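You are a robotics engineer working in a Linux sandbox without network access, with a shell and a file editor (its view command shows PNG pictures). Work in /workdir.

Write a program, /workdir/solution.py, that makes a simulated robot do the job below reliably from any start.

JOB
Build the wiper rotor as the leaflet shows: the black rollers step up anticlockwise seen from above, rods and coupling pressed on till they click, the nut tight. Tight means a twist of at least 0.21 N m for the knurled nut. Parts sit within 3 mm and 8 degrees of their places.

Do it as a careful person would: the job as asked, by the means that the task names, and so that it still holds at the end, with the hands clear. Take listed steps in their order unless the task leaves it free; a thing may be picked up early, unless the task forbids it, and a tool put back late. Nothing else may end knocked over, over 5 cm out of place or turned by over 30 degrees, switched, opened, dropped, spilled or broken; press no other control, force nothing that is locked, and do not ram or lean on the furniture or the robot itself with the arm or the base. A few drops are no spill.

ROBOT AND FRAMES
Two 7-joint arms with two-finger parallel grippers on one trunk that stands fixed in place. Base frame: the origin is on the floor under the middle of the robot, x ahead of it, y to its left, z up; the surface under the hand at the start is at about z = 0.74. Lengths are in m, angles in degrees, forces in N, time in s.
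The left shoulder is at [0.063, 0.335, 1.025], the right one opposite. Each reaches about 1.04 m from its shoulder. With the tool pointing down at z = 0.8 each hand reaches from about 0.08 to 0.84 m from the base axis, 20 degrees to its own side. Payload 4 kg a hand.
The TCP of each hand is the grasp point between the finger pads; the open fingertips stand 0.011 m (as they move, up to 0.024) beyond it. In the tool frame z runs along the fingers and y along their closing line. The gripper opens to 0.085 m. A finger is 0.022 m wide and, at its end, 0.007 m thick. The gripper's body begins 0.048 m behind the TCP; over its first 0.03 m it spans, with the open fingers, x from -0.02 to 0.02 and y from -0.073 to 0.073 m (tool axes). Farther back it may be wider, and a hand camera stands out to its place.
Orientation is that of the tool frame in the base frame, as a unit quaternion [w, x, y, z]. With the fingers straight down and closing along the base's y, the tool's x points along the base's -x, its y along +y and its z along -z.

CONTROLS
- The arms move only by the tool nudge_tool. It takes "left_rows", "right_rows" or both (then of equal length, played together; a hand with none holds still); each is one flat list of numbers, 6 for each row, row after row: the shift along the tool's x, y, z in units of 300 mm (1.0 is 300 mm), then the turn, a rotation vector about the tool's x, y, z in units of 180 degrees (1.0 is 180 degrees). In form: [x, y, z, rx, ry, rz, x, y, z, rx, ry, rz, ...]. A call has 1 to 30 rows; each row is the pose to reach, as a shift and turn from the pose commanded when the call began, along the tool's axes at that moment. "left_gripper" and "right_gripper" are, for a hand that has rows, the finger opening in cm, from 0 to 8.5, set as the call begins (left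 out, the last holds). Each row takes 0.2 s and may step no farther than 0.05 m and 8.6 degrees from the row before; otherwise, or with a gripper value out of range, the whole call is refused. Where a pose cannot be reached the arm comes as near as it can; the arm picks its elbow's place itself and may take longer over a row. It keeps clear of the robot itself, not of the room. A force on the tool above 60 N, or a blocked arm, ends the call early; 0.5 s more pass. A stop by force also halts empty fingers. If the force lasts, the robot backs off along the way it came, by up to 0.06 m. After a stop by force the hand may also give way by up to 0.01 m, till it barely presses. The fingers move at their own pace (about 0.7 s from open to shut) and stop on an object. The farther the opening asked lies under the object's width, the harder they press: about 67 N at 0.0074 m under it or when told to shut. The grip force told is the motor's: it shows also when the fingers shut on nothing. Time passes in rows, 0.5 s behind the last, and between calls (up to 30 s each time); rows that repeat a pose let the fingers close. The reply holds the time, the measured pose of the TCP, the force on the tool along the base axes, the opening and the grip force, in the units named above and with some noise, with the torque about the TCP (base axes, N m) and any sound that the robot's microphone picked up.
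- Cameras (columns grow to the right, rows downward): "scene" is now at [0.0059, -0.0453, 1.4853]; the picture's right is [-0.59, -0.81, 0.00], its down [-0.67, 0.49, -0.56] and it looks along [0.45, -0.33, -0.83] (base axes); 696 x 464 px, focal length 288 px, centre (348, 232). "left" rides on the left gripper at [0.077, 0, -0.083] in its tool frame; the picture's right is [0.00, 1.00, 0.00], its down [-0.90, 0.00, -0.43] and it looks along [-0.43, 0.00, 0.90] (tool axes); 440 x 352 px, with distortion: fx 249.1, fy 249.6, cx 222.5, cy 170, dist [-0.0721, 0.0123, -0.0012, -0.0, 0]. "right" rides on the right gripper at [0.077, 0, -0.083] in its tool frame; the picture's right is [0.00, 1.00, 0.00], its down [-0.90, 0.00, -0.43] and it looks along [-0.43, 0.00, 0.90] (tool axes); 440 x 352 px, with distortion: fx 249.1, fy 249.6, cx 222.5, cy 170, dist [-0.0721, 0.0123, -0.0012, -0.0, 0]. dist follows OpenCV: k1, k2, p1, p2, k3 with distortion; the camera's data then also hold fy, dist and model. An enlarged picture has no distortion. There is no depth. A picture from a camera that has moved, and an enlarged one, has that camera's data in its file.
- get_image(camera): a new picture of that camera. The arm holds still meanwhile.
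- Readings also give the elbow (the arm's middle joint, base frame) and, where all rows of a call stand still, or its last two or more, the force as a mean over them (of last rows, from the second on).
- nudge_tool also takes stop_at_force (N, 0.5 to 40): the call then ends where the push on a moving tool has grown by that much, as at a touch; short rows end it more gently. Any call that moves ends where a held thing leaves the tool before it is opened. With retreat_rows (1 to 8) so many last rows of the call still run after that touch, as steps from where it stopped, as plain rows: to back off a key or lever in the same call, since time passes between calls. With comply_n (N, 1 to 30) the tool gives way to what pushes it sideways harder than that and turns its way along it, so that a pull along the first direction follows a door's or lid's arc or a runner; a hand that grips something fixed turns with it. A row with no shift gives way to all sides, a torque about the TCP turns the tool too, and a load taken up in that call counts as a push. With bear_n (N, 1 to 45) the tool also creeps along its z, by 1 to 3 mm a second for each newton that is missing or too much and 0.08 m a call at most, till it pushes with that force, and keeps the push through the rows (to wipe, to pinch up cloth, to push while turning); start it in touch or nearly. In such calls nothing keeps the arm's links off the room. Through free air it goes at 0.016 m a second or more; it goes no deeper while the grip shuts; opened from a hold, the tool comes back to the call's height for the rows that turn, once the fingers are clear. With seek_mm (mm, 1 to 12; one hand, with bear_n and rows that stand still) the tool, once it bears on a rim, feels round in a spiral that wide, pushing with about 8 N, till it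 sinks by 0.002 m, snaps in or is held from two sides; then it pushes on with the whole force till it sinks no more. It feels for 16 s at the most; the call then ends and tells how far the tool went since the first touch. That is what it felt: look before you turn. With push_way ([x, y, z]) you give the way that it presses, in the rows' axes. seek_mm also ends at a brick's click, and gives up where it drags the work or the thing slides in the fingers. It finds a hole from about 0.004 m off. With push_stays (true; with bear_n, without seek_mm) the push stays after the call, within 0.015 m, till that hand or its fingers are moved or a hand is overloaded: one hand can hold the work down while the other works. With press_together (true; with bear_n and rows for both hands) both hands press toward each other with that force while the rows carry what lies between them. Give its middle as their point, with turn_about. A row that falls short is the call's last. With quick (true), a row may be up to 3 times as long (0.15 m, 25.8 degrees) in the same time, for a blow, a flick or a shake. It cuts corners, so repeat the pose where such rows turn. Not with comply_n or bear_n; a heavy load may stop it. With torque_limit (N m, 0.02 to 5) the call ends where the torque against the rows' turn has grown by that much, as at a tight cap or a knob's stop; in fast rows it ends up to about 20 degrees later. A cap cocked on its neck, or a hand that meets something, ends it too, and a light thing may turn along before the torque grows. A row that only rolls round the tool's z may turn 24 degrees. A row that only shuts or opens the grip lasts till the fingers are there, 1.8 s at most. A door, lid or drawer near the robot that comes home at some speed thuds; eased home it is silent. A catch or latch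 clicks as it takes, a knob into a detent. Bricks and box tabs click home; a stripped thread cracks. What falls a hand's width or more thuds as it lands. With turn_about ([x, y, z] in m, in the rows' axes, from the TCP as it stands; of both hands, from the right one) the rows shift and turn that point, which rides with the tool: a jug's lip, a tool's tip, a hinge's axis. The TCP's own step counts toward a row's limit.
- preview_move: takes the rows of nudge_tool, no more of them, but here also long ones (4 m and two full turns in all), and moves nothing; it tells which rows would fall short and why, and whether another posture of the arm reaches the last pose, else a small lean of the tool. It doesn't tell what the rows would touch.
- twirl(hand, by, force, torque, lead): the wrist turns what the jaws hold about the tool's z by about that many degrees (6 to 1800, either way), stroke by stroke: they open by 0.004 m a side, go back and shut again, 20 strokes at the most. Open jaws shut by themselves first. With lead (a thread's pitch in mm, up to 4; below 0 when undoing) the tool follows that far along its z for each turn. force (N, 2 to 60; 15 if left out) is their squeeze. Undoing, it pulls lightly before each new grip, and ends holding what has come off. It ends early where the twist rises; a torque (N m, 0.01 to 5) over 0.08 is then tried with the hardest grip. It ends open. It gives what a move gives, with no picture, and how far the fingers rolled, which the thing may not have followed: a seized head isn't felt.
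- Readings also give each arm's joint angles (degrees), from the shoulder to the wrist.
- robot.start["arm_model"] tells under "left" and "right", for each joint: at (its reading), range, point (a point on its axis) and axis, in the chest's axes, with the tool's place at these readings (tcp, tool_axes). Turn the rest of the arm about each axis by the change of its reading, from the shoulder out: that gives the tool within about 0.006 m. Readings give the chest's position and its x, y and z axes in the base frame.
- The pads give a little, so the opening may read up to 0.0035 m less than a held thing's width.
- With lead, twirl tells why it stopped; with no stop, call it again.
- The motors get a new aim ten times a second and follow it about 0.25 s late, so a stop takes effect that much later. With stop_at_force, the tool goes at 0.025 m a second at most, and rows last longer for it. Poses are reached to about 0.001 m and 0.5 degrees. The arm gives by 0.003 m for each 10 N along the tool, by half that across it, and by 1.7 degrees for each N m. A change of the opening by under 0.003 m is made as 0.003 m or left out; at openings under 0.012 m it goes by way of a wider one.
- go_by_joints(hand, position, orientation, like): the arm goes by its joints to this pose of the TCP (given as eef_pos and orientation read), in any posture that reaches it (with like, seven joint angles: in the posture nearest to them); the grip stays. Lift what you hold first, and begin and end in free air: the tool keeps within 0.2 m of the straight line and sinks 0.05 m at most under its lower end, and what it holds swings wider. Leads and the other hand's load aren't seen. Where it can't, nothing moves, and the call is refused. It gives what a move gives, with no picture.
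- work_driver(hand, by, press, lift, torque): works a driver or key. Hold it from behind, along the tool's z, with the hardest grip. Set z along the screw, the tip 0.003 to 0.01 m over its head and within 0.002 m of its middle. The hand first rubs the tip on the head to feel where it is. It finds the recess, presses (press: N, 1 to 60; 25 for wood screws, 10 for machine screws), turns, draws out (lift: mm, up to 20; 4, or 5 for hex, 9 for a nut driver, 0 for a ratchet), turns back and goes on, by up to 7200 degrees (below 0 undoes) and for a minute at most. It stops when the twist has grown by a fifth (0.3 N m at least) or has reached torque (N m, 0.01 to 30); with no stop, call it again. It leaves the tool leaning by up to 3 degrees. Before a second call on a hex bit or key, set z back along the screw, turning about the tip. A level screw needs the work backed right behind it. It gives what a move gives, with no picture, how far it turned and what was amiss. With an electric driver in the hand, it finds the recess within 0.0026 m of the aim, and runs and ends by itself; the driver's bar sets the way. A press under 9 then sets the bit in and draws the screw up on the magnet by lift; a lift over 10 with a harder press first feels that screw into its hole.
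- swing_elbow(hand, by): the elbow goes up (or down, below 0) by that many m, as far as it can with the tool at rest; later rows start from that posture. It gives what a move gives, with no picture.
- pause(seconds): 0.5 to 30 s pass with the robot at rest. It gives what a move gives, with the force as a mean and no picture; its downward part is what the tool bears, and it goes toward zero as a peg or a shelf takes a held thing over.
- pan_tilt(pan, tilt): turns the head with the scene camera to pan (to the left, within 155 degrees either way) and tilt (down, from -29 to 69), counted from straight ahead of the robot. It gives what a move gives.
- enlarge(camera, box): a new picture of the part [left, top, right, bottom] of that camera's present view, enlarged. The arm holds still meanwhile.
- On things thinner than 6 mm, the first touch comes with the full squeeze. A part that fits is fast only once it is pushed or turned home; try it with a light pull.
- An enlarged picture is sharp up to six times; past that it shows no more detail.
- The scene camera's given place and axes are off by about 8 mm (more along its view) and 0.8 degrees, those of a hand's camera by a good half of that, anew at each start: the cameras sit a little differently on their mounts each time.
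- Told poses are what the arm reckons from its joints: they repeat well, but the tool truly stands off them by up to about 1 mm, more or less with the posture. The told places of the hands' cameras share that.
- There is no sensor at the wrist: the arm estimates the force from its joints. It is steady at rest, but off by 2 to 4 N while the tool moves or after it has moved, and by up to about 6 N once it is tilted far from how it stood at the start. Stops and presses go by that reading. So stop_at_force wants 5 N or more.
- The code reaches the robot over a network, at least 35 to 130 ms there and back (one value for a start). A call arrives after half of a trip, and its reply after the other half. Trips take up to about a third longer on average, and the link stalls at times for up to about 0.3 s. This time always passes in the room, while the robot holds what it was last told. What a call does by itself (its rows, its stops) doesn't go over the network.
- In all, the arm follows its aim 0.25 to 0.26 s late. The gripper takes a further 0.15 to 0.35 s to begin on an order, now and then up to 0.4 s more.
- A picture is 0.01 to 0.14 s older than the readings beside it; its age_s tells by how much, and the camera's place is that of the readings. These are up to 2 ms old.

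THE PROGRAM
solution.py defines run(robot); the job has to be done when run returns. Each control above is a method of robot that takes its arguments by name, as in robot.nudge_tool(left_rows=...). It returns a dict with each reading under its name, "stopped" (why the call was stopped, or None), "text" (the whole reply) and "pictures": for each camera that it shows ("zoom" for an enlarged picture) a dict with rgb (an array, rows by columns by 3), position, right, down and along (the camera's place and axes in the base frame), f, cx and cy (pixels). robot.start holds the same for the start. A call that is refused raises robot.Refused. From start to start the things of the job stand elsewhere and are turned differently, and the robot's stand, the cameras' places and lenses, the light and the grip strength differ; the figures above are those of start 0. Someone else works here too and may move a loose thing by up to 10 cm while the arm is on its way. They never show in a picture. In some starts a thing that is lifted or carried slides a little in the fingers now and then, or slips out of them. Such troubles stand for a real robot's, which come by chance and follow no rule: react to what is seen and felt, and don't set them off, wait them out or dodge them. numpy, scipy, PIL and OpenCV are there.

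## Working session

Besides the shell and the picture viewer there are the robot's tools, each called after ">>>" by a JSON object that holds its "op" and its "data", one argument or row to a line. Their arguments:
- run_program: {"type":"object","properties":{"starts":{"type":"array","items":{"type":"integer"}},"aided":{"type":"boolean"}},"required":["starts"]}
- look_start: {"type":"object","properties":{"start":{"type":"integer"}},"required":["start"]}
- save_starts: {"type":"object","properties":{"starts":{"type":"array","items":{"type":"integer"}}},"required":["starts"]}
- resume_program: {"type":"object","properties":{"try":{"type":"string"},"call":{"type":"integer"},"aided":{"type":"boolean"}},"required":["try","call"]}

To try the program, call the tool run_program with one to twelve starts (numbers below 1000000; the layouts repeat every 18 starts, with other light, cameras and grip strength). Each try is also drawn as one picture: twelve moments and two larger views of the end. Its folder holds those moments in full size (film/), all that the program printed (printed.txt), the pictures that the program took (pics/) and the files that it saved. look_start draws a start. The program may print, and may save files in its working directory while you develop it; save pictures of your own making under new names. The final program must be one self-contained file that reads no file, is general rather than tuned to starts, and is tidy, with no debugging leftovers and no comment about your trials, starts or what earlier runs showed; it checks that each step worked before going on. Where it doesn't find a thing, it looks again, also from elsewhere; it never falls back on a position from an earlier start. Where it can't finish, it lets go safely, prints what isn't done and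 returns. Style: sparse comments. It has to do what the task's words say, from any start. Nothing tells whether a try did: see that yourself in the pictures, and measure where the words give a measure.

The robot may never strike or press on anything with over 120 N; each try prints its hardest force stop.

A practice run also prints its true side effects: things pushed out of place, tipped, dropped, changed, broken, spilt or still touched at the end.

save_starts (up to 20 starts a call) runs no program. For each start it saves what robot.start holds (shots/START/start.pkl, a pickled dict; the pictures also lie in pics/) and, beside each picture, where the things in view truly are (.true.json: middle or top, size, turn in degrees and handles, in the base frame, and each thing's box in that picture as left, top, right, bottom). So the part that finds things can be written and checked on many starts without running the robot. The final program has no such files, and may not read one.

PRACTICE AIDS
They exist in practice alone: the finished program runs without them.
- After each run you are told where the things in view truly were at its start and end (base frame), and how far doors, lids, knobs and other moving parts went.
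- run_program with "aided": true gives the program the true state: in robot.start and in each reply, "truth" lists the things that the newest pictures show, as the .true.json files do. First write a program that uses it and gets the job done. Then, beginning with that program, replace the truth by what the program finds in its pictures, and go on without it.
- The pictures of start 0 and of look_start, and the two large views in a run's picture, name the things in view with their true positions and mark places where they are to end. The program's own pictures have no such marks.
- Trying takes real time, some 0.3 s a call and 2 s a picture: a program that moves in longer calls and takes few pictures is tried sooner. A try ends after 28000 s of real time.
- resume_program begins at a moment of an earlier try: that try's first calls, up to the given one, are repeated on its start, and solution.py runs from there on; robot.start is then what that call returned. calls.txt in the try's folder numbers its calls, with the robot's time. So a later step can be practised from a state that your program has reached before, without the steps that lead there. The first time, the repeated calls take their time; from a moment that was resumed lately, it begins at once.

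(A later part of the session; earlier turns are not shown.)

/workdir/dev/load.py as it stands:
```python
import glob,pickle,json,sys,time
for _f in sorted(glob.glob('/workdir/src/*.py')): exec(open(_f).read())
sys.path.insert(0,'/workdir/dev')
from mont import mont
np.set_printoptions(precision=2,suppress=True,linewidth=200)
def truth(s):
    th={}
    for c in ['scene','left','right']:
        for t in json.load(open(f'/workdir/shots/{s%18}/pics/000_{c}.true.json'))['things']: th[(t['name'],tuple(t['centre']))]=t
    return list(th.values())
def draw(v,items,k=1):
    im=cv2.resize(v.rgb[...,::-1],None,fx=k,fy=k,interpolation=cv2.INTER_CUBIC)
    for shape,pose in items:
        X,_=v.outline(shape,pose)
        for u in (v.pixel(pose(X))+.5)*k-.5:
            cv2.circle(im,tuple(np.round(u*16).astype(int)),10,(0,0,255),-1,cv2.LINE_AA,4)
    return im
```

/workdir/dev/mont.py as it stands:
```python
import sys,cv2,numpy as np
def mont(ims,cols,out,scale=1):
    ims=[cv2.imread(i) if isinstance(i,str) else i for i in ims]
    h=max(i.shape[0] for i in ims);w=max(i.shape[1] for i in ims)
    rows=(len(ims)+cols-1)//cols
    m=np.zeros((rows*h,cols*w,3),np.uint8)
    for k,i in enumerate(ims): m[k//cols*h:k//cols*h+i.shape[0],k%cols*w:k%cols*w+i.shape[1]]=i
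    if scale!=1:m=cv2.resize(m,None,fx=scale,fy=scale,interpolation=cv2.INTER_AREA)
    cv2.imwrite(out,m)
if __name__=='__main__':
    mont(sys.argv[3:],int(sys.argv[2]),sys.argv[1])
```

```bash
cd /workdir && sed -n 640,890p src/f_job.py; cat dev/debug.py dev/full.py dev/stress.py dev/brief.sh
```

```text
            if tool:
                break
        else:
            raise GiveUp(f'there is no place for the {kind.label}')
        self.travel(tool.shifted(UP * (25 + RACK_TOP * racked)))
        hand.go(tool, stop_at_force=6)
        if racked and hand.tool.p[2] > tool.p[2] + 15:
            hand.bear(8, seek_mm=4)
        self.confirm_hold()
        left = Part(kind, hand.tool * self.held.pose)
        yaw = bearing(left.pose.R[:, 2]) if rest else left.pose.yaw
        hand.let_go(kind.width_at(self.held.pose) + GAP)
        self.held, self.upset = None, True
        self.parts.append(Part(kind, kind.at_rest(vec(*left.middle[:2], BENCH), yaw, rest)))
        self.lift(50)

    def holding(self):
        return self.hand.opening > self.held.kind.width_at(self.held.pose) - 5

    def confirm_hold(self):
        if not self.holding():
            raise Trouble(f'the {self.held.kind.label} has left the fingers')

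    def see_held(self, widely=False):
        """Measures how the part sits in the fingers; returns how well the picture bears that out."""
        kind, shape = self.held.kind, self.held.kind.shape
        view = self.hand.look((self.hand.tool * self.held.pose)(kind.hull), 22 if widely else 12)
        last = view.tool * self.held.pose
        spread = (2, 2, 2, 3, 3, 4) if kind is SPIDER else (2, 0.5, 2, 0.5, 3, 0)
        pose = fit([view], shape, last, spread)
        if widely:
            pivot, needed = view.tool((0, 0, 12)), view.support(shape, pose) + 0.05
            turned = [Pose(pivot, turn(a * view.tool.R[:, 1])) * last.shifted(-pivot) for a in np.arange(-24, 25, 1.5)]
            for across in (0, -4, 4):
                shifts = grid(last.R[:, 2], view.tool.R[:, 1], 24, 1, 0.5) + across * view.tool.R[:, 0]
                other = fit([view], shape, view.search(shape, turned, shifts, 0.7), spread)
                if view.support(shape, other) > needed:
                    pose, needed = other, view.support(shape, other) + 0.05
        support = view.support(shape, pose)
        if support > (0.45 if widely else 0.72):
            self.held.pose = view.tool.inverse() * pose
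        return support

    def inspect(self):
        """Measures the held part beside the rotor, with the mat behind it."""
        tool = self.hand.tool
        asides = [within_reach(tool.shifted(120 * heading(bearing(tool.R[:, 1]) + a))) for a in (0, 180, -40, 220)]
        for aside in sorted(asides, key=lambda t: round(self.crowding(t, self.boxes(), self.cloud(), 0)[0] / 3, 0))[:2]:
            self.travel(aside, high=True)
            if self.see_held(widely=True) > 0.45:
                return
        raise Trouble(f'the {self.held.kind.label} cannot be made out in the fingers')

    # -- fitting

    def gap(self, seat):
        """How far the held part's foot is above its seat."""
        return self.rotor.local(self.hand.tool(self.held.pose.p))[2] - seat.foot[2]

    def line_up(self, seat):
        """Brings the held part to just above where it engages; returns its yaw on the rotor and how far it will slide."""
        inspected = False
        for _ in range(5):
            cost, yaw, short = self.placing(self.held.pose, seat, self.cloud(), spare=0)
            if cost == np.inf:
                self.put_down()
                raise Trouble(f'the {seat.kind.label} cannot be fitted with this grip')
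            planned = self.seated(seat, yaw, self.held.pose, seat.rise + HOVER)
            self.carry(within_reach(self.above_shaft(planned)))
            self.rotor = self.see_rotor()[1]
            if not inspected and (self.held.merit < 1 or self.see_held() <= 0.72):
                self.inspect()
                inspected = True
                continue
            change = planned.inverse() * self.seated(seat, yaw, self.held.pose, seat.rise + HOVER)
            if norm(change.p) < 5 and norm(turn_of(change.R)) < 3:
                goal = self.seated(seat, yaw, self.held.pose, seat.rise + 4)
                self.hand.play(eased([self.hand.tool, goal.shifted(12 * UP), goal], 0.5))
                self.confirm_hold()
                return yaw, short
        raise Trouble(f'the {seat.kind.label} keeps shifting in the fingers')

    def insert(self, seat):
        """Lowers the held part onto the rotor; rods and coupling are pressed till they click."""
        hand, kind = self.hand, seat.kind
        yaw, short = self.line_up(seat)
        self.held.merit = 0
        goal = self.seated(seat, yaw, self.held.pose, short or -4)
        engaged = max(short + 3, {ROD: 8, SPIDER: 7, NUT: 14, COUPLING: 10}.get(kind, seat.rise - 12))
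        for _ in range(2):
            if self.gap(seat) > engaged:
                hand.go(goal, stop_at_force=7)
        if kind is COUPLING:
            self.press(kind, 10)
        if self.gap(seat) > engaged:
            hand.bear(8, seek_mm=4)
        self.confirm_hold()
        if self.gap(seat) > engaged:
            hand.unload()
            self.lift(seat.rise + HOVER + 10 - self.gap(seat))
            raise Trouble(f'the {kind.label} did not go on')
        if kind is ROD:
            self.press_home(kind)
        hand.let_go(kind.width + 10)
        self.held = None
        self.fitted.append(seat)

    def press(self, kind, force):
        """Bears down; the coupling, which jams under a plain push, is twisted to and fro meanwhile."""
        twists = (-6, -12, -6, 0, 6, 12, 6, 0) * (kind is COUPLING)
        self.hand.bear(force, [upright(self.rotor.p, a) * self.hand.tool.shifted(-self.rotor.p) for a in twists])

    def press_home(self, kind):
        """Presses harder and harder, unless the fingers slide; returns whether it clicked."""
        start = self.hand.tool.p[2]
        for force in (14, 19, 25, 31, 38, 44):
            if not self.clicked() and self.hand.tool.p[2] > start - (7 if self.held else 14):
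                self.press(kind, force)
        return self.clicked()

    def clicked(self):
        return 'snap' in self.hand.heard or 'click' in self.hand.heard

    def press_top(self, seat):
        """Presses on the part's top with the shut fingertips, which cannot slip as the pads may."""
        hand, kind = self.hand, seat.kind
        touch = self.choose_press(seat)
        self.withdraw()
        hand.grip(0)
        self.travel(touch.shifted(20 * UP))
        hand.go(touch, stop_at_force=7)
        clicked = self.press_home(kind)
        hand.unload()
        self.lift(30)
        hand.grip(kind.width + 20)
        if not clicked:
            raise Trouble(f'the {kind.label} did not click')

    def rotor_spin(self):
        """How far the rotor has been turned clockwise since it was last measured."""
        before, sighting = self.rotor, self.measure_rotor(1.0, [range(-30, 5, 2)], 0.62)
        if sighting:
            self.rotor = sighting[1]
        return wrap(before.yaw - self.rotor.yaw)

    def tighten(self, seat):
        """Turns the nut till it takes the rotor, pressed onto the mat, along or the pads slip on it."""
        self.withdraw()
        strokes = Strokes(self, seat)
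        self.travel(strokes.pose(-35), grip=NUT.width + 10)
        self.rotor, self.hand.aim = self.see_rotor()[1], self.hand.tool
        idle, twists, dragging, twist = [], [], [], 0.0
        while self.wound + strokes.length < RUN_DOWN - 250:
            idle.append(strokes.turn(strokes.length, 2))
            if self.rotor_spin() > 20:
                break
        while twist < 1.2 * TIGHT and self.wound < RUN_DOWN + 1500 and len(dragging) < 8:
            twists.append(strokes.turn(10, min(6 + 1.5 * len(dragging), 12)) - np.median(idle or [0]))
            if self.rotor_spin() > 3:
                dragging.append(twists[-1])
            twist = max(np.mean(dragging[-3:]) if len(dragging) > 1 else 0, np.mean(twists[-6:]) if len(twists) > 5 else 0)
        strokes.release()
        strokes.follow(eased([self.hand.aim, strokes.pose(-12)]))
        if twist < TIGHT:
            raise GiveUp('the nut does not come tight')
        print(f'The nut took a twist of about {twist:.2f} N m.')

    def withdraw(self):
        fingers = gripper_boxes(self.hand.opening)[7:11]
        fingers[:, 0, 1] = fingers[:, 0, 1].min()
        self.lift(max(25.0, lowest(self.hand.tool, fingers, self.cloud(), 8) - self.hand.tool.p[2]))

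    def check(self, seat):
        if self.sighted(seat.kind, self.rotor * upright(seat.foot), self.screens(without=seat)):
            return
        self.fitted.remove(seat)
        self.upset = True
        self.look_round()
        if self.missing(seat.kind) <= 0:
            raise Trouble(f'the {seat.kind.label} is not on its seat')
        print(f'{seat.name}: it went on, but cannot be made out')
        self.fitted.append(seat)

    def trace_loss(self, seat):
        """Finds a part that has slipped out; over its seat it may have slid into place."""
        kind, pose = seat.kind, self.rotor * upright(seat.foot)
        self.lost = vec(*self.hand.tool(self.held.pose.p)[:2], BENCH)
        self.held, self.upset = None, True
        self.hand.grip(kind.width + 10)
        if norm((self.lost - pose.p)[:2]) < 40:
            self.fitted.append(seat)
            self.withdraw()
            if self.sighted(kind, pose, self.screens(without=seat), {ROD: 6, NUT: 14, COUPLING: 6}.get(kind, 0)):
                return
            self.fitted.remove(seat)
        self.look_round()

    def fit_part(self, seat):
        if self.held and not self.holding():
            self.trace_loss(seat)
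        if seat not in self.fitted:
            if not self.held:
                self.fetch(seat)
            self.insert(seat)
        if seat.kind is NUT:
            self.tighten(seat)
        if seat.kind in (ROD, COUPLING) and not self.clicked():
            self.press_top(seat)
        self.withdraw()
        self.check(seat)

    # -- the whole job

    def insist(self, name, step, *arguments):
        for _ in range(10):
            try:
                return step(*arguments)
            except (Trouble, self.robot.Refused) as trouble:
                print(f'{name}: {trouble}')
        raise GiveUp(f'{name} keeps failing')

    def stand_back(self):
        """Puts down whatever is held and takes the hand out of the way."""
        if self.held and self.holding():
            self.put_down()
        self.held = None
        self.withdraw()
        self.travel(within_reach(self.above_shaft(self.hand.tool).shifted(60 * UP)), grip=85)

    def build(self):
        self.prepare()
        for seat in seats():
            self.insist(seat.name, self.fit_part, seat)
            self.done += 1


def run(robot):
    job = Job(robot)
    try:
        job.build()
        print('The rotor is built.')
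    except (GiveUp, Trouble, robot.Refused) as reason:
        print(f'Stopped: {reason}. Not done:', ', '.join(seat.name for seat in seats()[job.done:]))
    try:
        job.stand_back()
    except (GiveUp, Trouble, robot.Refused) as reason:
        print(f'The hand stays where it is: {reason}.')

import pickle,time,sys,traceback
np.set_printoptions(precision=1,suppress=True,linewidth=200)
LOGF=open('log.txt','w'); NPIC=[0]; VIEWS=[]; JOINTS=[]
def log(*a): LOGF.write(' '.join(map(str,a))+'\n');LOGF.flush()
def vdict(v): return dict(rgb=v.rgb,position=v.told.p/1000,right=v.told.R[:,0],down=v.told.R[:,1],along=v.told.R[:,2],f=v.f,cx=v.centre[0]+.5,cy=v.centre[1]+.5)
def overlay(v,items,name,text=''):
    im=np.ascontiguousarray(v.rgb[...,::-1])
    for shape,pose,scr in items:
        X,_=v.outline(shape,pose,scr)
        for u in v.pixel(pose(X)): cv2.circle(im,tuple(np.round(u*16).astype(int)),8,(0,0,255),-1,cv2.LINE_AA,4)
    cv2.putText(im,f'{NPIC[0]} {name} {text}',(4,14),0,.45,(0,255,255),1,cv2.LINE_AA)
    cv2.imwrite(f'o{NPIC[0]:03d}.jpg',im,[1,92]);NPIC[0]+=1
_fit=fit
def fit(views,shape,pose,spread,**k):
    out=_fit(views,shape,pose,spread,**k)
    who=sys._getframe(1).f_code.co_name
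    if who not in('best_yaw','sight_rack','<listcomp>','calibrate','settle','settle_askew') and 'trim' not in k:
        v=views[0];sup=v.support(shape,out,k.get('screens',()));d=(k.get('prior') or pose).inverse()*out
        log(f'  [{NPIC[0]}] fit {who}',out.p,'y %.1f'%out.yaw,'d',d.p,turn_of(d.R),'sup %.2f'%sup,*(['%.2f'%v.support(Shape([r],cores=shape.walls+shape.cores),out) for r in shape.rims[:4]] if who=='see_held' else []))
        overlay(v,[(shape,out,k.get('screens',()))],who,'%.2f'%sup)
    return out
_read=Hand.read; NCALL=[0]
def _r(self,reply):
    s=_read(self,reply)
    snd=[l for l in reply['text'].split('\n') if 'sound' in l.lower() or l.startswith('heard')]
    log(f"{sys._getframe(1).f_code.co_name}<{sys._getframe(2).f_code.co_name}<{sys._getframe(3).f_code.co_name} t={reply['clock']:.1f}",self.tool.p,'F',self.force,'w %.1f g %.0f'%(self.opening,reply[self.side+'_grasp_force']),(s or '')[15:75],*snd,*([self.joints.round().astype(int)] if sys._getframe(1).f_code.co_name=='jump' else []))
    if self.side=='right': JOINTS.append(np.r_[self.tool.p,self.tool.R.ravel(),self.joints,1000*vec(*reply['right_elbow'])])
    return s
Hand.read=_r
_snap=Hand.snap
def _s(self,box):
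    v=_snap(self,box);VIEWS.append((NPIC[0],vdict(v),self.trim,self.opening));return v
Hand.snap=_s
def dump(): np.save('joints.npy',np.array(JOINTS));pickle.dump(VIEWS,open('views.pkl','wb'))
STATES=[]
def _pp(p): return None if p is None else (p.p.tolist(),p.R.tolist())
def _state(j): return dict(rotor=_pp(j.rotor),rack=_pp(j.rack),leaflet=_pp(j.leaflet),parts=[(p.kind.label,_pp(p.pose),float(p.merit)) for p in j.parts],done=j.done,slot=None if j.slot is None else j.slot.tolist(),upset=j.upset,wound=j.wound,trim=j.hand.trim.tolist(),bias=j.hand.bias.tolist(),clock=j.hand.reply['clock'],calls=NCALL[0])
_ins2=Job.insist
def _i2(self,name,*a):
    STATES.append((name,_state(self)));pickle.dump(STATES,open('states.pkl','wb'));return _ins2(self,name,*a)
Job.insist=_i2
_cd=Job.choose_drag
def _d(self,part):
    r=_cd(self,part);log('  drag',r and (r[0].p,r[1].p,r[0].R[:,2]*100,r[0].R[:,1]*100));return r
Job.choose_drag=_d
_cs=Job.choose_shift
def _sh(self,part):
    r=_cs(self,part);log('  shift',part.kind.label,r and (r[0].p,r[0].R[:,2]*100,r[0].R[:,1]*100,r[1]));return r
Job.choose_shift=_sh
_id=identify
def identify(views,part,screens):
    r=_id(views,part,screens)
    if r:
        log('  identified %.2f'%r.merit,'askew',r.askew)
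        for v in views: overlay(v,[(r.kind.body,r.pose,screens)],'identify','%.2f'%r.merit)
    return r
_print=print
def print(*a): _print(*a);log('PRINT',*a)
_insist=Job.insist
def _i(self,name,*a):
    log('==',name,'cpu %.0f'%time.process_time());return _insist(self,name,*a)
Job.insist=_i
_cg=Job.choose_grasp
def _c(self,part,seat,*a):
    r=_cg(self,part,seat,*a);log('  grasp',part.pose.p,np.array(r));return r
Job.choose_grasp=_c
_lu=Job.line_up
def _l(self,seat):
    r=_lu(self,seat);log('  lined',np.array(r),'foot',self.rotor.local(self.hand.tool(self.held.pose.p))-seat.foot,'grip',self.held.pose.p);return r
Job.line_up=_l
_gap=Job.gap
def _g(self,seat):
    r=_gap(self,seat);log('  gap %.1f'%r);return r
Job.gap=_g
_rf=Job.rotor_spin
def _f(self):
    r=_rf(self);log('  spin %.1f'%r,'wound %.0f'%self.wound,'tq %.2f'%self.hand.torque[2],'F',self.hand.force,'rotor',self.rotor.p,'yaw %.1f'%self.rotor.yaw,'z %.1f'%self.hand.tool.p[2]);return r
Job.rotor_spin=_f
_sk=Job.plan_strokes
def _k(self,seat):
    r=_sk(self,seat);log('  stroke',r);return r
Job.plan_strokes=_k
_ts=Job.take_stock
def _s2(self,views):
    r=_ts(self,views);log('  stock',r,'trim',self.hand.trim,' '.join('%s(%d,%d,%.1f)'%(p.kind.label[:5],*p.pose.p[:2],p.merit) for p in self.parts));return r
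Job.take_stock=_s2
_ex=Job.examine
def _e(self,part):
    n=len(VIEWS);r=_ex(self,part);log('  examine',part.kind.label,part.rest,part.middle,'%.2f'%part.merit,'views',n,len(VIEWS),'->',r and (r.rest,r.middle,round(bearing(r.pose.R[:,2])),round(r.pose.lean)));return r
Job.examine=_e
_ct=Job.choose_turn
def _t(self,part,seat):
    r=_ct(self,part,seat);log('  turn %.1f'%r[0],r[1] and (r[1].p,r[1].R[:,2]*100));return r
Job.choose_turn=_t
_cl=Job.choose_landing
def _la(self,rest):
    r=_cl(self,rest);log('  landing',rest,r and (r.p,r.R[:,2]*100));return r
Job.choose_landing=_la
_lr=Job.look_round
def _lo(self):
    _lr(self);log('  round',' '.join('%s%d(%d,%d,%.1f)'%(p.kind.label[:5],p.rest,*p.middle[:2],p.merit) for p in self.parts))
Job.look_round=_lo
_run=run
def run(robot):
    try: _run(robot)
    except Exception: print(traceback.format_exc()[-600:])
    dump()

# dev only: opens the fingers on purpose during some carries; the nut and coupling are only picked and put back
class Stress: left=None; job=None; rng=None; want=None; truth={}
def _drop(hand,goal):
    job=Stress.job
    if Stress.left is None or not job.held or sys._getframe(2).f_code.co_name!='travel': return None
    d=norm(goal.p-hand.tool.p)
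    if d<Stress.left:
        Stress.left-=d;return None
    t=Stress.left/d;Stress.left=None;a=hand.tool;v=turn_of(a.R.T@goal.R)*min(1,40/max(1,norm(turn_of(a.R.T@goal.R))))
    at=lambda s:Pose(a.p+min(s,1)*(goal.p-a.p),a.R@turn(min(s,1)*v))
    t0=max(0,t-30/d)
    if t0*d>3: hand.play(eased([a,at(t0)],.8))
    step=min(20/d,6/max(1,norm(v)))
    hand.play([at(t0+k*step) for k in(1,2,3)],grip=hand.opening+12);hand.grip(0)
    log('DROP',job.held.kind.label,hand.tool.p,'rel rotor',job.rotor.local(hand.tool.p));_print('DROP',job.held.kind.label,job.rotor.local(hand.tool.p).round())
    return 'the held thing left the tool'
_jump,_go=Hand.jump,Hand.go
def _j(self,goal): return _drop(self,goal) or _jump(self,goal)
def _go2(self,goal,*a,**k): return _drop(self,goal) or _go(self,goal,*a,**k)
Hand.jump,Hand.go=_j,_go2
_carry=Job.carry
def _ca(self,goal):
    if Stress.want:
        Stress.want=False;total=norm((goal.p-self.hand.tool.p)[:2])+abs(goal.p[2]-self.hand.tool.p[2])
        Stress.left=Stress.rng.uniform(max(20,total-260),total-5) if Stress.rng.random()<.8 else Stress.rng.uniform(5,80)
    try: return _carry(self,goal)
    finally: Stress.left=None
Job.carry=_ca
class Spy:
    def __init__(s,r): s.r=r
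    def __getattr__(s,n): return getattr(s.r,n)
    def enlarge(s,**k):
        r=s.r.enlarge(**k);t=r.get('truth') or []
        for x in (t.get('things',[]) if isinstance(t,dict) else t):
            key=(x['name'],*np.round(1000*vec(*x.get('centre',x.get('top',(0,0,0))))).astype(int).tolist())
            if key[3]<790 and not any(o[0]==key[0] and norm(vec(*o[1:])-key[1:])<2.5 for o in Stress.truth) and not Stress.job.held:
                Stress.truth[key]=1;log('TRUTH',key,{a:b for a,b in x.items() if a not in('name','centre','box')})
        return r
def _ins3(self,name,step,*a):
    log('==',name,'cpu %.0f'%time.process_time());STATES.append((name,_state(self)));pickle.dump(STATES,open('states.pkl','wb'));bad=0
    for _ in range(8):
        try: return step(*a)
        except (Trouble,self.robot.Refused) as t:
            log('PRINT',name,t);bad+='to be had' in str(t)
            if 'cut short' not in str(t): _print(name,t)
            if bad>1: break
    raise GiveUp(name)
Job.insist=_ins3
def _build(self):
    Stress.job=self;self.hand.robot=Spy(self.robot);Stress.rng=np.random.default_rng(int(abs(self.hand.joints).sum()*1000+self.robot.start['pictures']['scene']['rgb'].sum()));self.prepare()
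    todo=seats()
    while todo:
        seat=todo.pop(0);Stress.want=Stress.rng.random()<{ROD:.25,RING:.5,BLACK:.5,WHITE:.35,SPIDER:.3,DISH:.5}.get(seat.kind,.7)
        try:
            if seat.kind in(NUT,COUPLING):
                def trial():
                    if self.held and not self.holding(): self.trace_loss(seat)
                    if not self.held: self.fetch(seat)
                    self.line_up(seat);self.lift(30);self.put_down()
                self.insist(seat.name,trial)
            else: self.insist(seat.name,self.fit_part,seat)
        except GiveUp as e:
            print('LOST',e);dump();self.held=None;seat.kind.count-=1;self.parts=[p for p in self.parts if p.standing]
            if seat.kind is ROD: break
            for s in todo:
                if norm((s.foot-seat.foot)[:2])<1 and s.kind is not COUPLING: s.foot=s.foot-seat.kind.height*UP;s.rise=s.entry-s.foot[2]
        self.done+=1
Job.build=_build
#!/bin/bash
grep -E "^(==|PRINT|  (examine|identified|turn|shift|drag|landing|lined|\[[0-9]+\] fit (pinpoint|see_held|sighted))|play<(go|grip)<(pick|drag))|snap" /workdir/runs/$1/log.txt | sed 's/array//g; s/  */ /g' | cut -c1-${2:-150}
```

```bash
cd /workdir && cut -c1-170 runs/034_start100/log.txt | head -90; ls runs/034_start100 | head -50
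```

```text
__init__<__init__<run t=0.0 [ 459.7 -290.4 1069.3] F [0. 0. 0.] w 85.1 g 0 
__init__<__init__<run t=0.0 [ 373.4   45.9 1029.2] F [0. 0. 0.] w 85.1 g 0 
play<go<_go2 t=2.8 [ 399.3  400.2 1120.1] F [ 0.5 -0.2 -0.1] w 85.1 g 0 
jump<_j<prepare t=12.4 [ 430.1 -170.  1119.7] F [-1.7 -0.4 -0.6] w 85.1 g 0  [ 20   7  -6  86   3  79 -16]
jump<_j<travel t=14.3 [ 319.8 -169.6 1120.4] F [-1.2 -1.4 -0.1] w 85.1 g 0  [ 34  -6  -2  99   5  80 -36]
TRUTH ('thrust ring', 724, -53, 744) {'size': [0.022, 0.022, 0.009], 'yaw': 150.0, 'tilt': 0, 'foot_top_z': [0.74, 0.749]}
TRUTH ('short roller', 317, 127, 750) {'size': [0.026, 0.026, 0.02], 'yaw': -96.0, 'tilt': 0, 'foot_top_z': [0.74, 0.76]}
TRUTH ('long roller', 595, 175, 758) {'size': [0.026, 0.026, 0.036], 'yaw': 33.0, 'tilt': 0, 'foot_top_z': [0.74, 0.776]}
TRUTH ('long roller', 363, -175, 758) {'size': [0.026, 0.026, 0.036], 'yaw': -11.0, 'tilt': 0, 'foot_top_z': [0.74, 0.776]}
TRUTH ('thrust ring', 610, 118, 744) {'size': [0.022, 0.022, 0.009], 'yaw': 33.0, 'tilt': 0, 'foot_top_z': [0.74, 0.749]}
TRUTH ('long roller', 548, 65, 758) {'size': [0.026, 0.026, 0.036], 'yaw': 147.0, 'tilt': 0, 'foot_top_z': [0.74, 0.776]}
TRUTH ('short roller', 336, 44, 750) {'size': [0.026, 0.026, 0.02], 'yaw': -66.0, 'tilt': 0, 'foot_top_z': [0.74, 0.76]}
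TRUTH ('long roller', 386, -55, 758) {'size': [0.026, 0.026, 0.036], 'yaw': -131.0, 'tilt': 0, 'foot_top_z': [0.74, 0.776]}
TRUTH ('thrust ring', 519, 112, 744) {'size': [0.022, 0.022, 0.009], 'yaw': 20.0, 'tilt': 0, 'foot_top_z': [0.74, 0.749]}
TRUTH ('long roller', 357, -227, 758) {'size': [0.026, 0.026, 0.036], 'yaw': 34.0, 'tilt': 0, 'foot_top_z': [0.74, 0.776]}
TRUTH ('long roller', 487, -204, 758) {'size': [0.026, 0.026, 0.036], 'yaw': -147.0, 'tilt': 0, 'foot_top_z': [0.74, 0.776]}
TRUTH ('short roller', 495, 44, 750) {'size': [0.026, 0.026, 0.02], 'yaw': 92.0, 'tilt': 0, 'foot_top_z': [0.74, 0.76]}
TRUTH ('top spider', 496, -306, 750) {'size': [0.098, 0.088, 0.02], 'yaw': -107.0, 'tilt': 0, 'foot_top_z': [0.74, 0.76]}
TRUTH ('distributor dish', 655, -319, 747) {'size': [0.054, 0.054, 0.014], 'yaw': -99.0, 'tilt': 0, 'foot_top_z': [0.74, 0.754]}
jump<_j<travel t=16.4 [ 469.9 -170.2 1119.8] F [-0.2 -2.3 -0.2] w 85.1 g 0  [ 23  12   0  80   3  81 -24]
jump<_j<travel t=18.9 [ 620.5 -170.3 1119.6] F [-0.9  0.   0.8] w 85.1 g 0  [ 18  33   1  48   2  92 -16]
== calibrating the camera cpu 3
jump<_j<travel t=27.4 [580.6 -84.2 966.5] F [-1.3 -1.3  0.1] w 85.1 g 0  [  36   45    2   57   18   85 -113]
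  [0] fit measure_rotor [ 572.6 -105.   748.7] y 69.4 d [0.2 1.2 8.7] [-0. -0.  0.] sup 0.94
jump<_j<travel t=32.0 [ 664.3 -135.9  958.3] F [-1.1 -0.5  0.4] w 85.1 g 0  [ 14  57  -2  31  -3  98 -42]
  [1] fit measure_rotor [ 581.  -103.4  743.5] y 69.3 d [-0.4 -1.9  3.5] [-0.  -0.  -0.1] sup 0.88
play<go<_go2 t=33.1 [ 664.3 -135.9  962.3] F [-1.1 -1.9  0.6] w 85.1 g 0 
jump<_j<travel t=37.6 [ 545.5 -114.2  962.5] F [-2.2  0.1 -0.3] w 85.1 g 0  [ 22  19  -2 108   1  26  -1]
  [2] fit measure_rotor [579.5 -97.6 738.8] y 69.2 d [ 0.1 -0.2 -1.2] [-0.   0.  -0.2] sup 0.44
  [3] fit measure_rotor [579.5 -97.6 738.8] y 69.2 d [ 0.1 -0.2 -1.2] [-0.   0.  -0.2] sup 0.44
PRINT calibrating the camera the rotor is not where it was
play<go<_go2 t=40.4 [ 545.  -114.5  966.3] F [-2.1  0.5 -1. ] w 85.1 g 0 
jump<_j<travel t=44.8 [ 558.4 -101.3  966.2] F [-0.2  0.1 -1. ] w 85.1 g 0  [ 36  26   1  93  26  49 -69]
jump<_j<travel t=47.8 [575.9 -84.1 966.4] F [-1.9 -1.1 -1.1] w 85.1 g 0  [  36   44    2   58   17   85 -113]
  [4] fit measure_rotor [ 572.5 -105.   749.1] y 69.4 d [0.3 1.5 9.1] [-0.  -0.   1.2] sup 0.96
jump<_j<travel t=52.5 [ 659.6 -136.4  958.5] F [-0.2 -0.2 -0.4] w 85.1 g 0  [ 15  56  -2  34  -4  96 -42]
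  [5] fit measure_rotor [ 581.2 -103.4  743.5] y 69.3 d [-0.1 -1.9  3.5] [-0.  -0.   1.1] sup 0.89
play<go<_go2 t=53.5 [ 659.6 -135.9  962.9] F [ 0.4 -0.4 -0.7] w 85.1 g 0 
jump<_j<travel t=58.0 [ 540.7 -114.5  962.6] F [-0.6 -0.9  1. ] w 85.1 g 0  [ 22  18  -3 109   2  25  -1]
  [6] fit measure_rotor [580.1 -96.9 739.7] y 68.5 d [ 0.1  0.1 -0.3] [-0.   0.   0.2] sup 0.42
  [7] fit measure_rotor [579.4 -97.6 739.1] y 69.7 d [ 0.2  0.1 -0.9] [-0.   0.  -0.5] sup 0.40
PRINT calibrating the camera the rotor is not where it was
play<go<_go2 t=60.8 [ 540.7 -114.2  966.5] F [ 0.7  1.4 -0.1] w 85.1 g 0 
jump<_j<travel t=65.1 [ 556.3 -101.5  966.3] F [-0.8 -1.  -0.1] w 85.1 g 0  [ 36  26   1  93  26  48 -69]
jump<_j<travel t=68.2 [576.8 -84.5 966.4] F [-1.8 -2.4 -0.6] w 85.1 g 0  [  36   44    2   58   17   85 -113]
  [8] fit measure_rotor [ 572.5 -105.   749. ] y 69.4 d [-0.4  1.2  9. ] [-0.  -0.   1.2] sup 0.95
jump<_j<travel t=72.8 [ 660.3 -136.5  958.5] F [-1.4  0.3  1.1] w 85.1 g 0  [ 15  56  -1  34  -4  96 -42]
  [9] fit measure_rotor [ 581.1 -103.6  743.6] y 69.3 d [-0.1 -2.   3.6] [-0. -0.  1.] sup 0.91
play<go<_go2 t=73.8 [ 660.5 -136.   962.9] F [0.  0.4 0.2] w 85.1 g 0 
jump<_j<travel t=78.3 [ 541.6 -114.4  962.3] F [0.4 0.1 0.5] w 85.1 g 0  [ 22  18  -2 109   2  25  -2]
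  [10] fit measure_rotor [580.  -97.  739.4] y 68.5 d [ 0.   0.1 -0.6] [-0.   0.   0.2] sup 0.41
  [11] fit measure_rotor [578.5 -98.2 739.1] y 70.6 d [-0.2 -0.1 -0.9] [-0.   0.   0.4] sup 0.45
PRINT calibrating the camera the rotor is not where it was
play<go<_go2 t=81.1 [ 541.5 -114.5  966.8] F [-0.7  0.3  1. ] w 85.1 g 0 
jump<_j<travel t=85.5 [ 555.6 -101.8  966.4] F [-2.2 -1.7  0.7] w 85.1 g 0  [ 37  26   2  94  26  48 -69]
jump<_j<travel t=88.5 [573.3 -85.6 966.3] F [-2.4  0.5 -1.7] w 85.1 g 0  [  36   44    3   60   17   84 -113]
  [12] fit measure_rotor [ 573.9 -104.8  740.3] y 67.9 d [0.1 0.1 0.3] [-0.   0.  -0.1] sup 0.42
  [13] fit measure_rotor [ 572.4 -104.9  749. ] y 69.5 d [0.5 1.  9. ] [-0.  -0.  -0.6] sup 0.96
jump<_j<travel t=94.4 [ 656.6 -136.4  958.3] F [-1.5 -1.   0.5] w 85.1 g 0  [ 15  55  -1  36  -4  96 -42]
  [14] fit measure_rotor [ 581.1 -103.1  743.5] y 69.3 d [-0.  -1.6  3.5] [-0.  -0.   1.2] sup 0.89
play<go<_go2 t=95.4 [ 656.3 -136.4  962.6] F [-1.7 -1.1 -0.2] w 85.1 g 0 
jump<_j<travel t=99.8 [ 537.2 -115.4  962.5] F [-2.6  0.8  0.3] w 85.1 g 0  [ 23  18  -1 109   0  25   0]
  [15] fit measure_rotor [579.9 -96.7 739.9] y 68.4 d [ 0.   0.5 -0.1] [-0.   0.   0.3] sup 0.41
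  [16] fit measure_rotor [578.8 -97.7 739.4] y 70.2 d [-0.   0.  -0.6] [-0.   0.   0.1] sup 0.41
PRINT calibrating the camera the rotor is not where it was
play<go<_go2 t=102.6 [ 537.5 -115.3  966.3] F [-1.   0.3 -0.8] w 85.1 g 0 
jump<_j<travel t=106.9 [ 554.  -102.2  966.2] F [-0.5  0.3  1.2] w 85.1 g 0  [ 37  26   2  94  25  48 -68]
jump<_j<travel t=109.9 [576.1 -84.4 966.1] F [-2.3 -2.7  0.1] w 85.1 g 0  [  36   44    2   59   18   84 -113]
  [17] fit measure_rotor [ 572.4 -105.   748.8] y 69.4 d [-0.1  1.5  8.8] [-0.  -0.   0.6] sup 0.97
jump<_j<travel t=114.6 [ 659.8 -136.   957.7] F [-1.2 -0.4  0.5] w 85.1 g 0  [ 15  56  -1  34  -4  97 -42]
  [18] fit measure_rotor [ 581.3 -103.1  743.4] y 69.3 d [-0.1 -2.1  3.4] [-0.  -0.   0.4] sup 0.88
play<go<_go2 t=115.8 [ 660.1 -135.8  963.4] F [-0.8  0.3  0.2] w 85.1 g 0 
jump<_j<travel t=120.3 [ 539.9 -115.2  962.8] F [-1.4  0.3  0.5] w 85.1 g 0  [ 22  18  -2 109   1  25   0]
  [19] fit measure_rotor [579.9 -97.4 738.6] y 69.2 d [ 0.2 -0.4 -1.4] [-0.   0.   0.4] sup 0.41
  [20] fit measure_rotor [578.5 -98.  739.2] y 70.9 d [ 0.1  0.2 -0.8] [-0.  -0.   0.1] sup 0.44
PRINT calibrating the camera the rotor is not where it was
play<go<_go2 t=123.2 [ 540.7 -114.4  966.7] F [-2.4 -1.  -0.7] w 85.1 g 0 
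jump<_j<travel t=127.6 [ 555.8 -102.2  966.1] F [-2.5 -0.1 -1.7] w 85.1 g 0  [ 36  26   1  93  25  49 -69]
jump<_j<travel t=130.6 [576.2 -84.6 966.3] F [ 0.  -0.5 -1. ] w 85.1 g 0  [  36   44    2   59   18   84 -113]
  [21] fit measure_rotor [ 572.5 -105.1  748.9] y 69.4 d [0.7 1.1 8.9] [-0.   0.   0.6] sup 0.97
jump<_j<travel t=135.2 [ 659.9 -135.9  958.5] F [-0.6 -0.6  0.2] w 85.1 g 0  [ 15  56  -2  34  -4  96 -42]
  [22] fit measure_rotor [ 580.9 -103.5  743.3] y 69.3 d [ 0.2 -2.1  3.3] [-0.  -0.   0.4] sup 0.88
play<go<_go2 t=136.2 [ 659.3 -135.7  962.5] F [ 0.4 -1.4 -1. ] w 85.1 g 0 
jump<_j<travel t=140.7 [ 540.9 -115.2  962.9] F [-2.3  0.6 -1. ] w 85.1 g 0  [ 22  18  -2 109   2  25  -1]
  [23] fit measure_rotor [579.7 -97.3 739. ] y 69.0 d [ 0.1  0.  -1. ] [-0.   0.   0.1] sup 0.43
  [24] fit measure_rotor [578.1 -98.1 739.9] y 71.1 d [ 0.2  0.  -0.1] [-0.  -0.   0.2] sup 0.47
PRINT calibrating the camera the rotor is not where it was
jump<_j<travel t=146.2 [ 550.5 -106.7  966.2] F [-0.9 -0.4 -0.5] w 85.1 g 0  [ 33  22   0 100  24  39 -54]
jump<_j<travel t=150.0 [573.9 -84.9 966.4] F [-0.5 -0.4 -0.2] w 85.1 g 0  [  37   44    3   59   17   84 -113]
  [25] fit measure_rotor [ 572.5 -104.9  748.9] y 69.4 d [-0.6  1.3  8.9] [-0.  -0.   1.5] sup 0.94
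calls.txt
film
film.png
joints.npy
log.txt
o000.jpg
o001.jpg
o002.jpg
o003.jpg
o004.jpg
o005.jpg
o006.jpg
o007.jpg
o008.jpg
o009.jpg
o010.jpg
o011.jpg
o012.jpg
o013.jpg
o014.jpg
o015.jpg
o016.jpg
o017.jpg
o018.jpg
o019.jpg
o020.jpg
o021.jpg
o022.jpg
o023.jpg
o024.jpg
o025.jpg
o026.jpg
o027.jpg
o028.jpg
o029.jpg
o030.jpg
o031.jpg
o032.jpg
pics
printed.txt
solution.py
states.pkl
views.pkl
```

```bash
cd /workdir && python dev/mont.py /tmp/m.png 3 runs/034_start100/o00{0,1,2,4,5,6}.jpg; cat dev/t16.py | head -60; ls runs/034_start100/pics | head; cat runs/034_start100/pics/$(ls runs/034_start100/pics | grep json | head -1) | head -50
```

```text
exec(open('/workdir/dev/load.py').read())
import re
K={k.label:k for k in LOOSE+[ROD]};K5={k[:5]:v for k,v in K.items()}
def loadviews(run):
    V=pickle.load(open(run+'/views.pkl','rb'))
    def get(a,b):
        out=[]
        for x in V[a:b]:
            v=View(x[1],x[2]);v.boxes=np.delete(gripper_boxes(x[3]),range(1,7),0);out.append(v)
        return out
    return get
def jobat(run,L,i):
    """a Job as it was at log line i"""
    S=dict(pickle.load(open(run+'/states.pkl','rb')));name=[l for l in L[:i] if l.startswith('== ')][-1][3:].split(' cpu')[0];s=S[name]
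    j=Job.__new__(Job);P=lambda v:Pose(v[0],np.array(v[1]));j.rotor,j.rack,j.leaflet=P(s['rotor']),P(s['rack']),P(s['leaflet']);j.held=None;j.done=s['done'];j.fitted=seats()[:j.done]
    j.parts=[Part(K[l],P(p),m) for l,p,m in s['parts']];j.missed=[];j.bumps=[];j.upset=True;j.slot=vec(*s['slot']);j.lost=None
    return j,name
def cases(pattern):
    for run in sorted(glob.glob('/workdir/runs/'+pattern)):
        L=open(run+'/log.txt').read().split('\n');get=loadviews(run)
        for i,l in enumerate(L):
            m=re.match(r'  examine (.*?) (\d+) \[(.*?)\] (\S+) views (\d+) (\d+) -> (.*)',l)
            if not m or m[5]==m[6]: continue
            kind=K[m[1]];mid=vec(*m[3].split());j,name=jobat(run,L,i)
            stock=[x for x in L[:i] if x.startswith('  stock')][-1];now=[vec(float(x),float(y),BENCH) for a,x,y in re.findall(r'([a-z][a-z ]{4})\d*\((-?\d+),(-?\d+),',stock)]
            j.parts=[p for p in j.parts if norm((p.middle-mid)[:2])>15 and (p.kind is ROD and p.pose.p[1]<j.slot[1]-70 or any(norm((p.pose.p-q)[:2])<8 for q in now))]
            yaw=0
            if kind is ROD:
                y=[re.search(r' y (\S+)',x) for x in L[i-3:i] if 'fit settle' in x];yaw=float(y[-1][1]) if y else 0
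            yield run[14:],int(m[5]),get(int(m[5]),int(m[6])),Part(kind,kind.at_rest(vec(*mid[:2],BENCH),yaw,int(m[2]))),j,m[7]
if __name__=='__main__':
    out=[]
    for run,a,views,part,j,res in cases(sys.argv[1]):
        screens=j.screens()+[p.screen for p in j.parts];kind=part.kind;spot=vec(*part.middle[:2],BENCH)
        if kind is ROD: best=settle(views,kind,spot,bearing(part.pose.R[:,2]),90,screens,20)
        else:
            if res=='None': continue
            r=re.match(r'\((\d+), array.*\), (-?\d+), ',res);best=settle(views,kind,spot,int(r[2]),int(r[1]),screens,8)
        out.append((kind.label,res=='None',round(best.merit,2),run[9:],a))
    for k in K:
        print(k,[(m,r,a) if m<.85 else m for kk,no,m,r,a in sorted(out) if kk==k and not no],'NONE',[(m,r,a) for kk,no,m,r,a in sorted(out) if kk==k and no])
000_left.json
000_left.png
000_right.json
000_right.png
000_scene.json
000_scene.png
005_zoom.json
005_zoom.png
006_zoom.json
006_zoom.png
{"position": [0.2964, 0.0454, 1.1128], "right": [0.0014, 1.0, -0.0004], "down": [0.9015, -0.0011, 0.4328], "along": [0.4328, -0.001, -0.9015], "f": 249.1, "cx": 222.5, "cy": 170.0, "fy": 249.6, "dist": [-0.0721, 0.0123, -0.0012, -0.0, 0], "model": "radial", "age_s": 0.038}
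```

View /tmp/m.png

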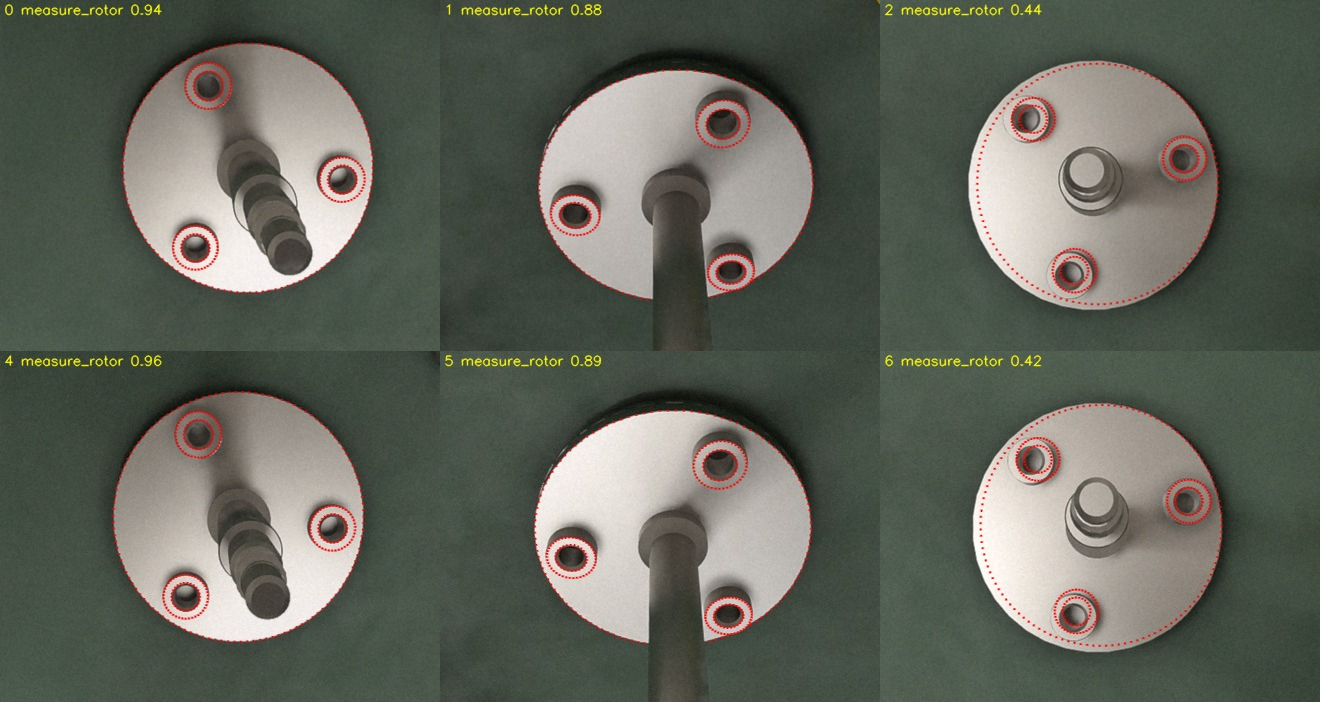

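```bash
cd /workdir; for d in runs/0{17,18,20,21,25,26,34}_start*; do echo -n "$d "; grep -m1 -o 'trim \[[^]]*\]' $d/log.txt || echo; done | awk -F_start '!s[$2+0]++' 
```

```text
runs/017_start0 trim [-0.2 -0.7 -4.8  0.1  0.1 -0. ]
runs/017_start1 trim [-5.3  1.6  7.1 -0.1  0.4 -0.5]
runs/017_start15 trim [ 2.   2.1  1.2 -0.4  0.4 -0.1]
runs/017_start3 trim [-2.8 -1.6 -4.7  0.1 -0.   0.2]
runs/017_start4 trim [-0.7  1.3 -3.1 -0.1  0.  -0.1]
runs/017_start6 trim [-1.1 -4.2 -3.3  0.  -0.3 -0.1]
runs/018_start10 trim [-1.6  2.4 -7.5  0.1 -0.5 -0.1]
runs/018_start7 trim [ 0.4 -3.2  1.4  0.3  0.   0.2]
runs/018_start9 trim [-0.2  0.1  0.4  0.1  0.2  0.3]
runs/020_start13 trim [ 0.3  3.8  1.9  0.1  0.  -0. ]
runs/020_start5 trim [-1.4  2.8  4.  -0.  -0.2  0.1]
runs/021_start11 trim [ 3.4 -0.3 -7.4  0.2 -0.1 -0. ]
runs/021_start12 trim [-2.2 -2.8  4.5 -0.2 -0.2  0. ]
runs/021_start16 trim [-0.8  1.   5.8 -0.2 -0.6 -0.5]
runs/021_start17 trim [-1.8 -2.9 -4.9  0.1 -0.  -0. ]
runs/021_start19 trim [-4.3  4.9  4.2 -0.1 -0.2 -0.4]
runs/021_start20 trim [ 2.2 -1.7 -2.9  0.1 -0.1  0.2]
runs/021_start23 trim [-3.1 -1.3  4.2  0.  -0.   0.6]
runs/021_start25 trim [-1.8 -1.3 -7.5 -0.  -0.3 -0.3]
runs/021_start31 trim [ 2.  -2.5 -2.4 -0.1 -0.1 -0. ]
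runs/025_start18 trim [ 3.1 -1.6  5.3  0.   0.2 -0.2]
runs/025_start21 trim [-0.6  0.   2.1 -0.   0.4  0.2]
runs/025_start24 trim [ 2.5  1.9 -6.3 -0.1  0.6 -0.3]
runs/025_start26 trim [-0.3 -0.4 -6.6  0.  -0.  -0.2]
runs/025_start27 trim [-5.   1.7 -1.1  0.3 -0.2  0.4]
runs/025_start28 trim [-0.1  0.9  0.1  0.   0.2 -0.1]
runs/026_start14 trim [ 0.  -3.4  2.4  0.5 -0.   0.1]
runs/026_start2 trim [-0.1  2.5 -2.3 -0.1  0.1  0.3]
runs/026_start8 trim [ 0.   3.9 -1.4 -0.2 -0.2  0.1]
runs/034_start100 
runs/034_start101 trim [-2.   3.3  2.   0.5 -0.  -0.1]
runs/034_start102 trim [  2.6   2.7 -10.2   0.4  -0.1  -0.7]
runs/034_start103 trim [-0.   7.8 -3.   0.1 -0.1  0.3]
runs/034_start104 trim [  0.6   0.  -13.    0.1  -0.2  -0.3]
runs/034_start105 trim [-2.7  4.5  8.1 -0.4 -0.4 -0.3]
runs/034_start106 trim [ 3.7 -0.3 -3.7  0.  -0.2  0.1]
runs/034_start107 trim [-2.1  0.2 -0.   0.1 -0.1 -0.5]
runs/034_start108 trim [-3.3 -1.6  1.3  0.4 -0.5 -0.2]
runs/034_start109 trim [ 0.1  3.5  0.8 -0.2  0.4 -0.4]
runs/034_start110 trim [ 2.4 -5.1  5.1  0.2  0.1 -0.3]
runs/034_start111 trim [0.1 3.4 1.2 0.4 0.1 0. ]
```

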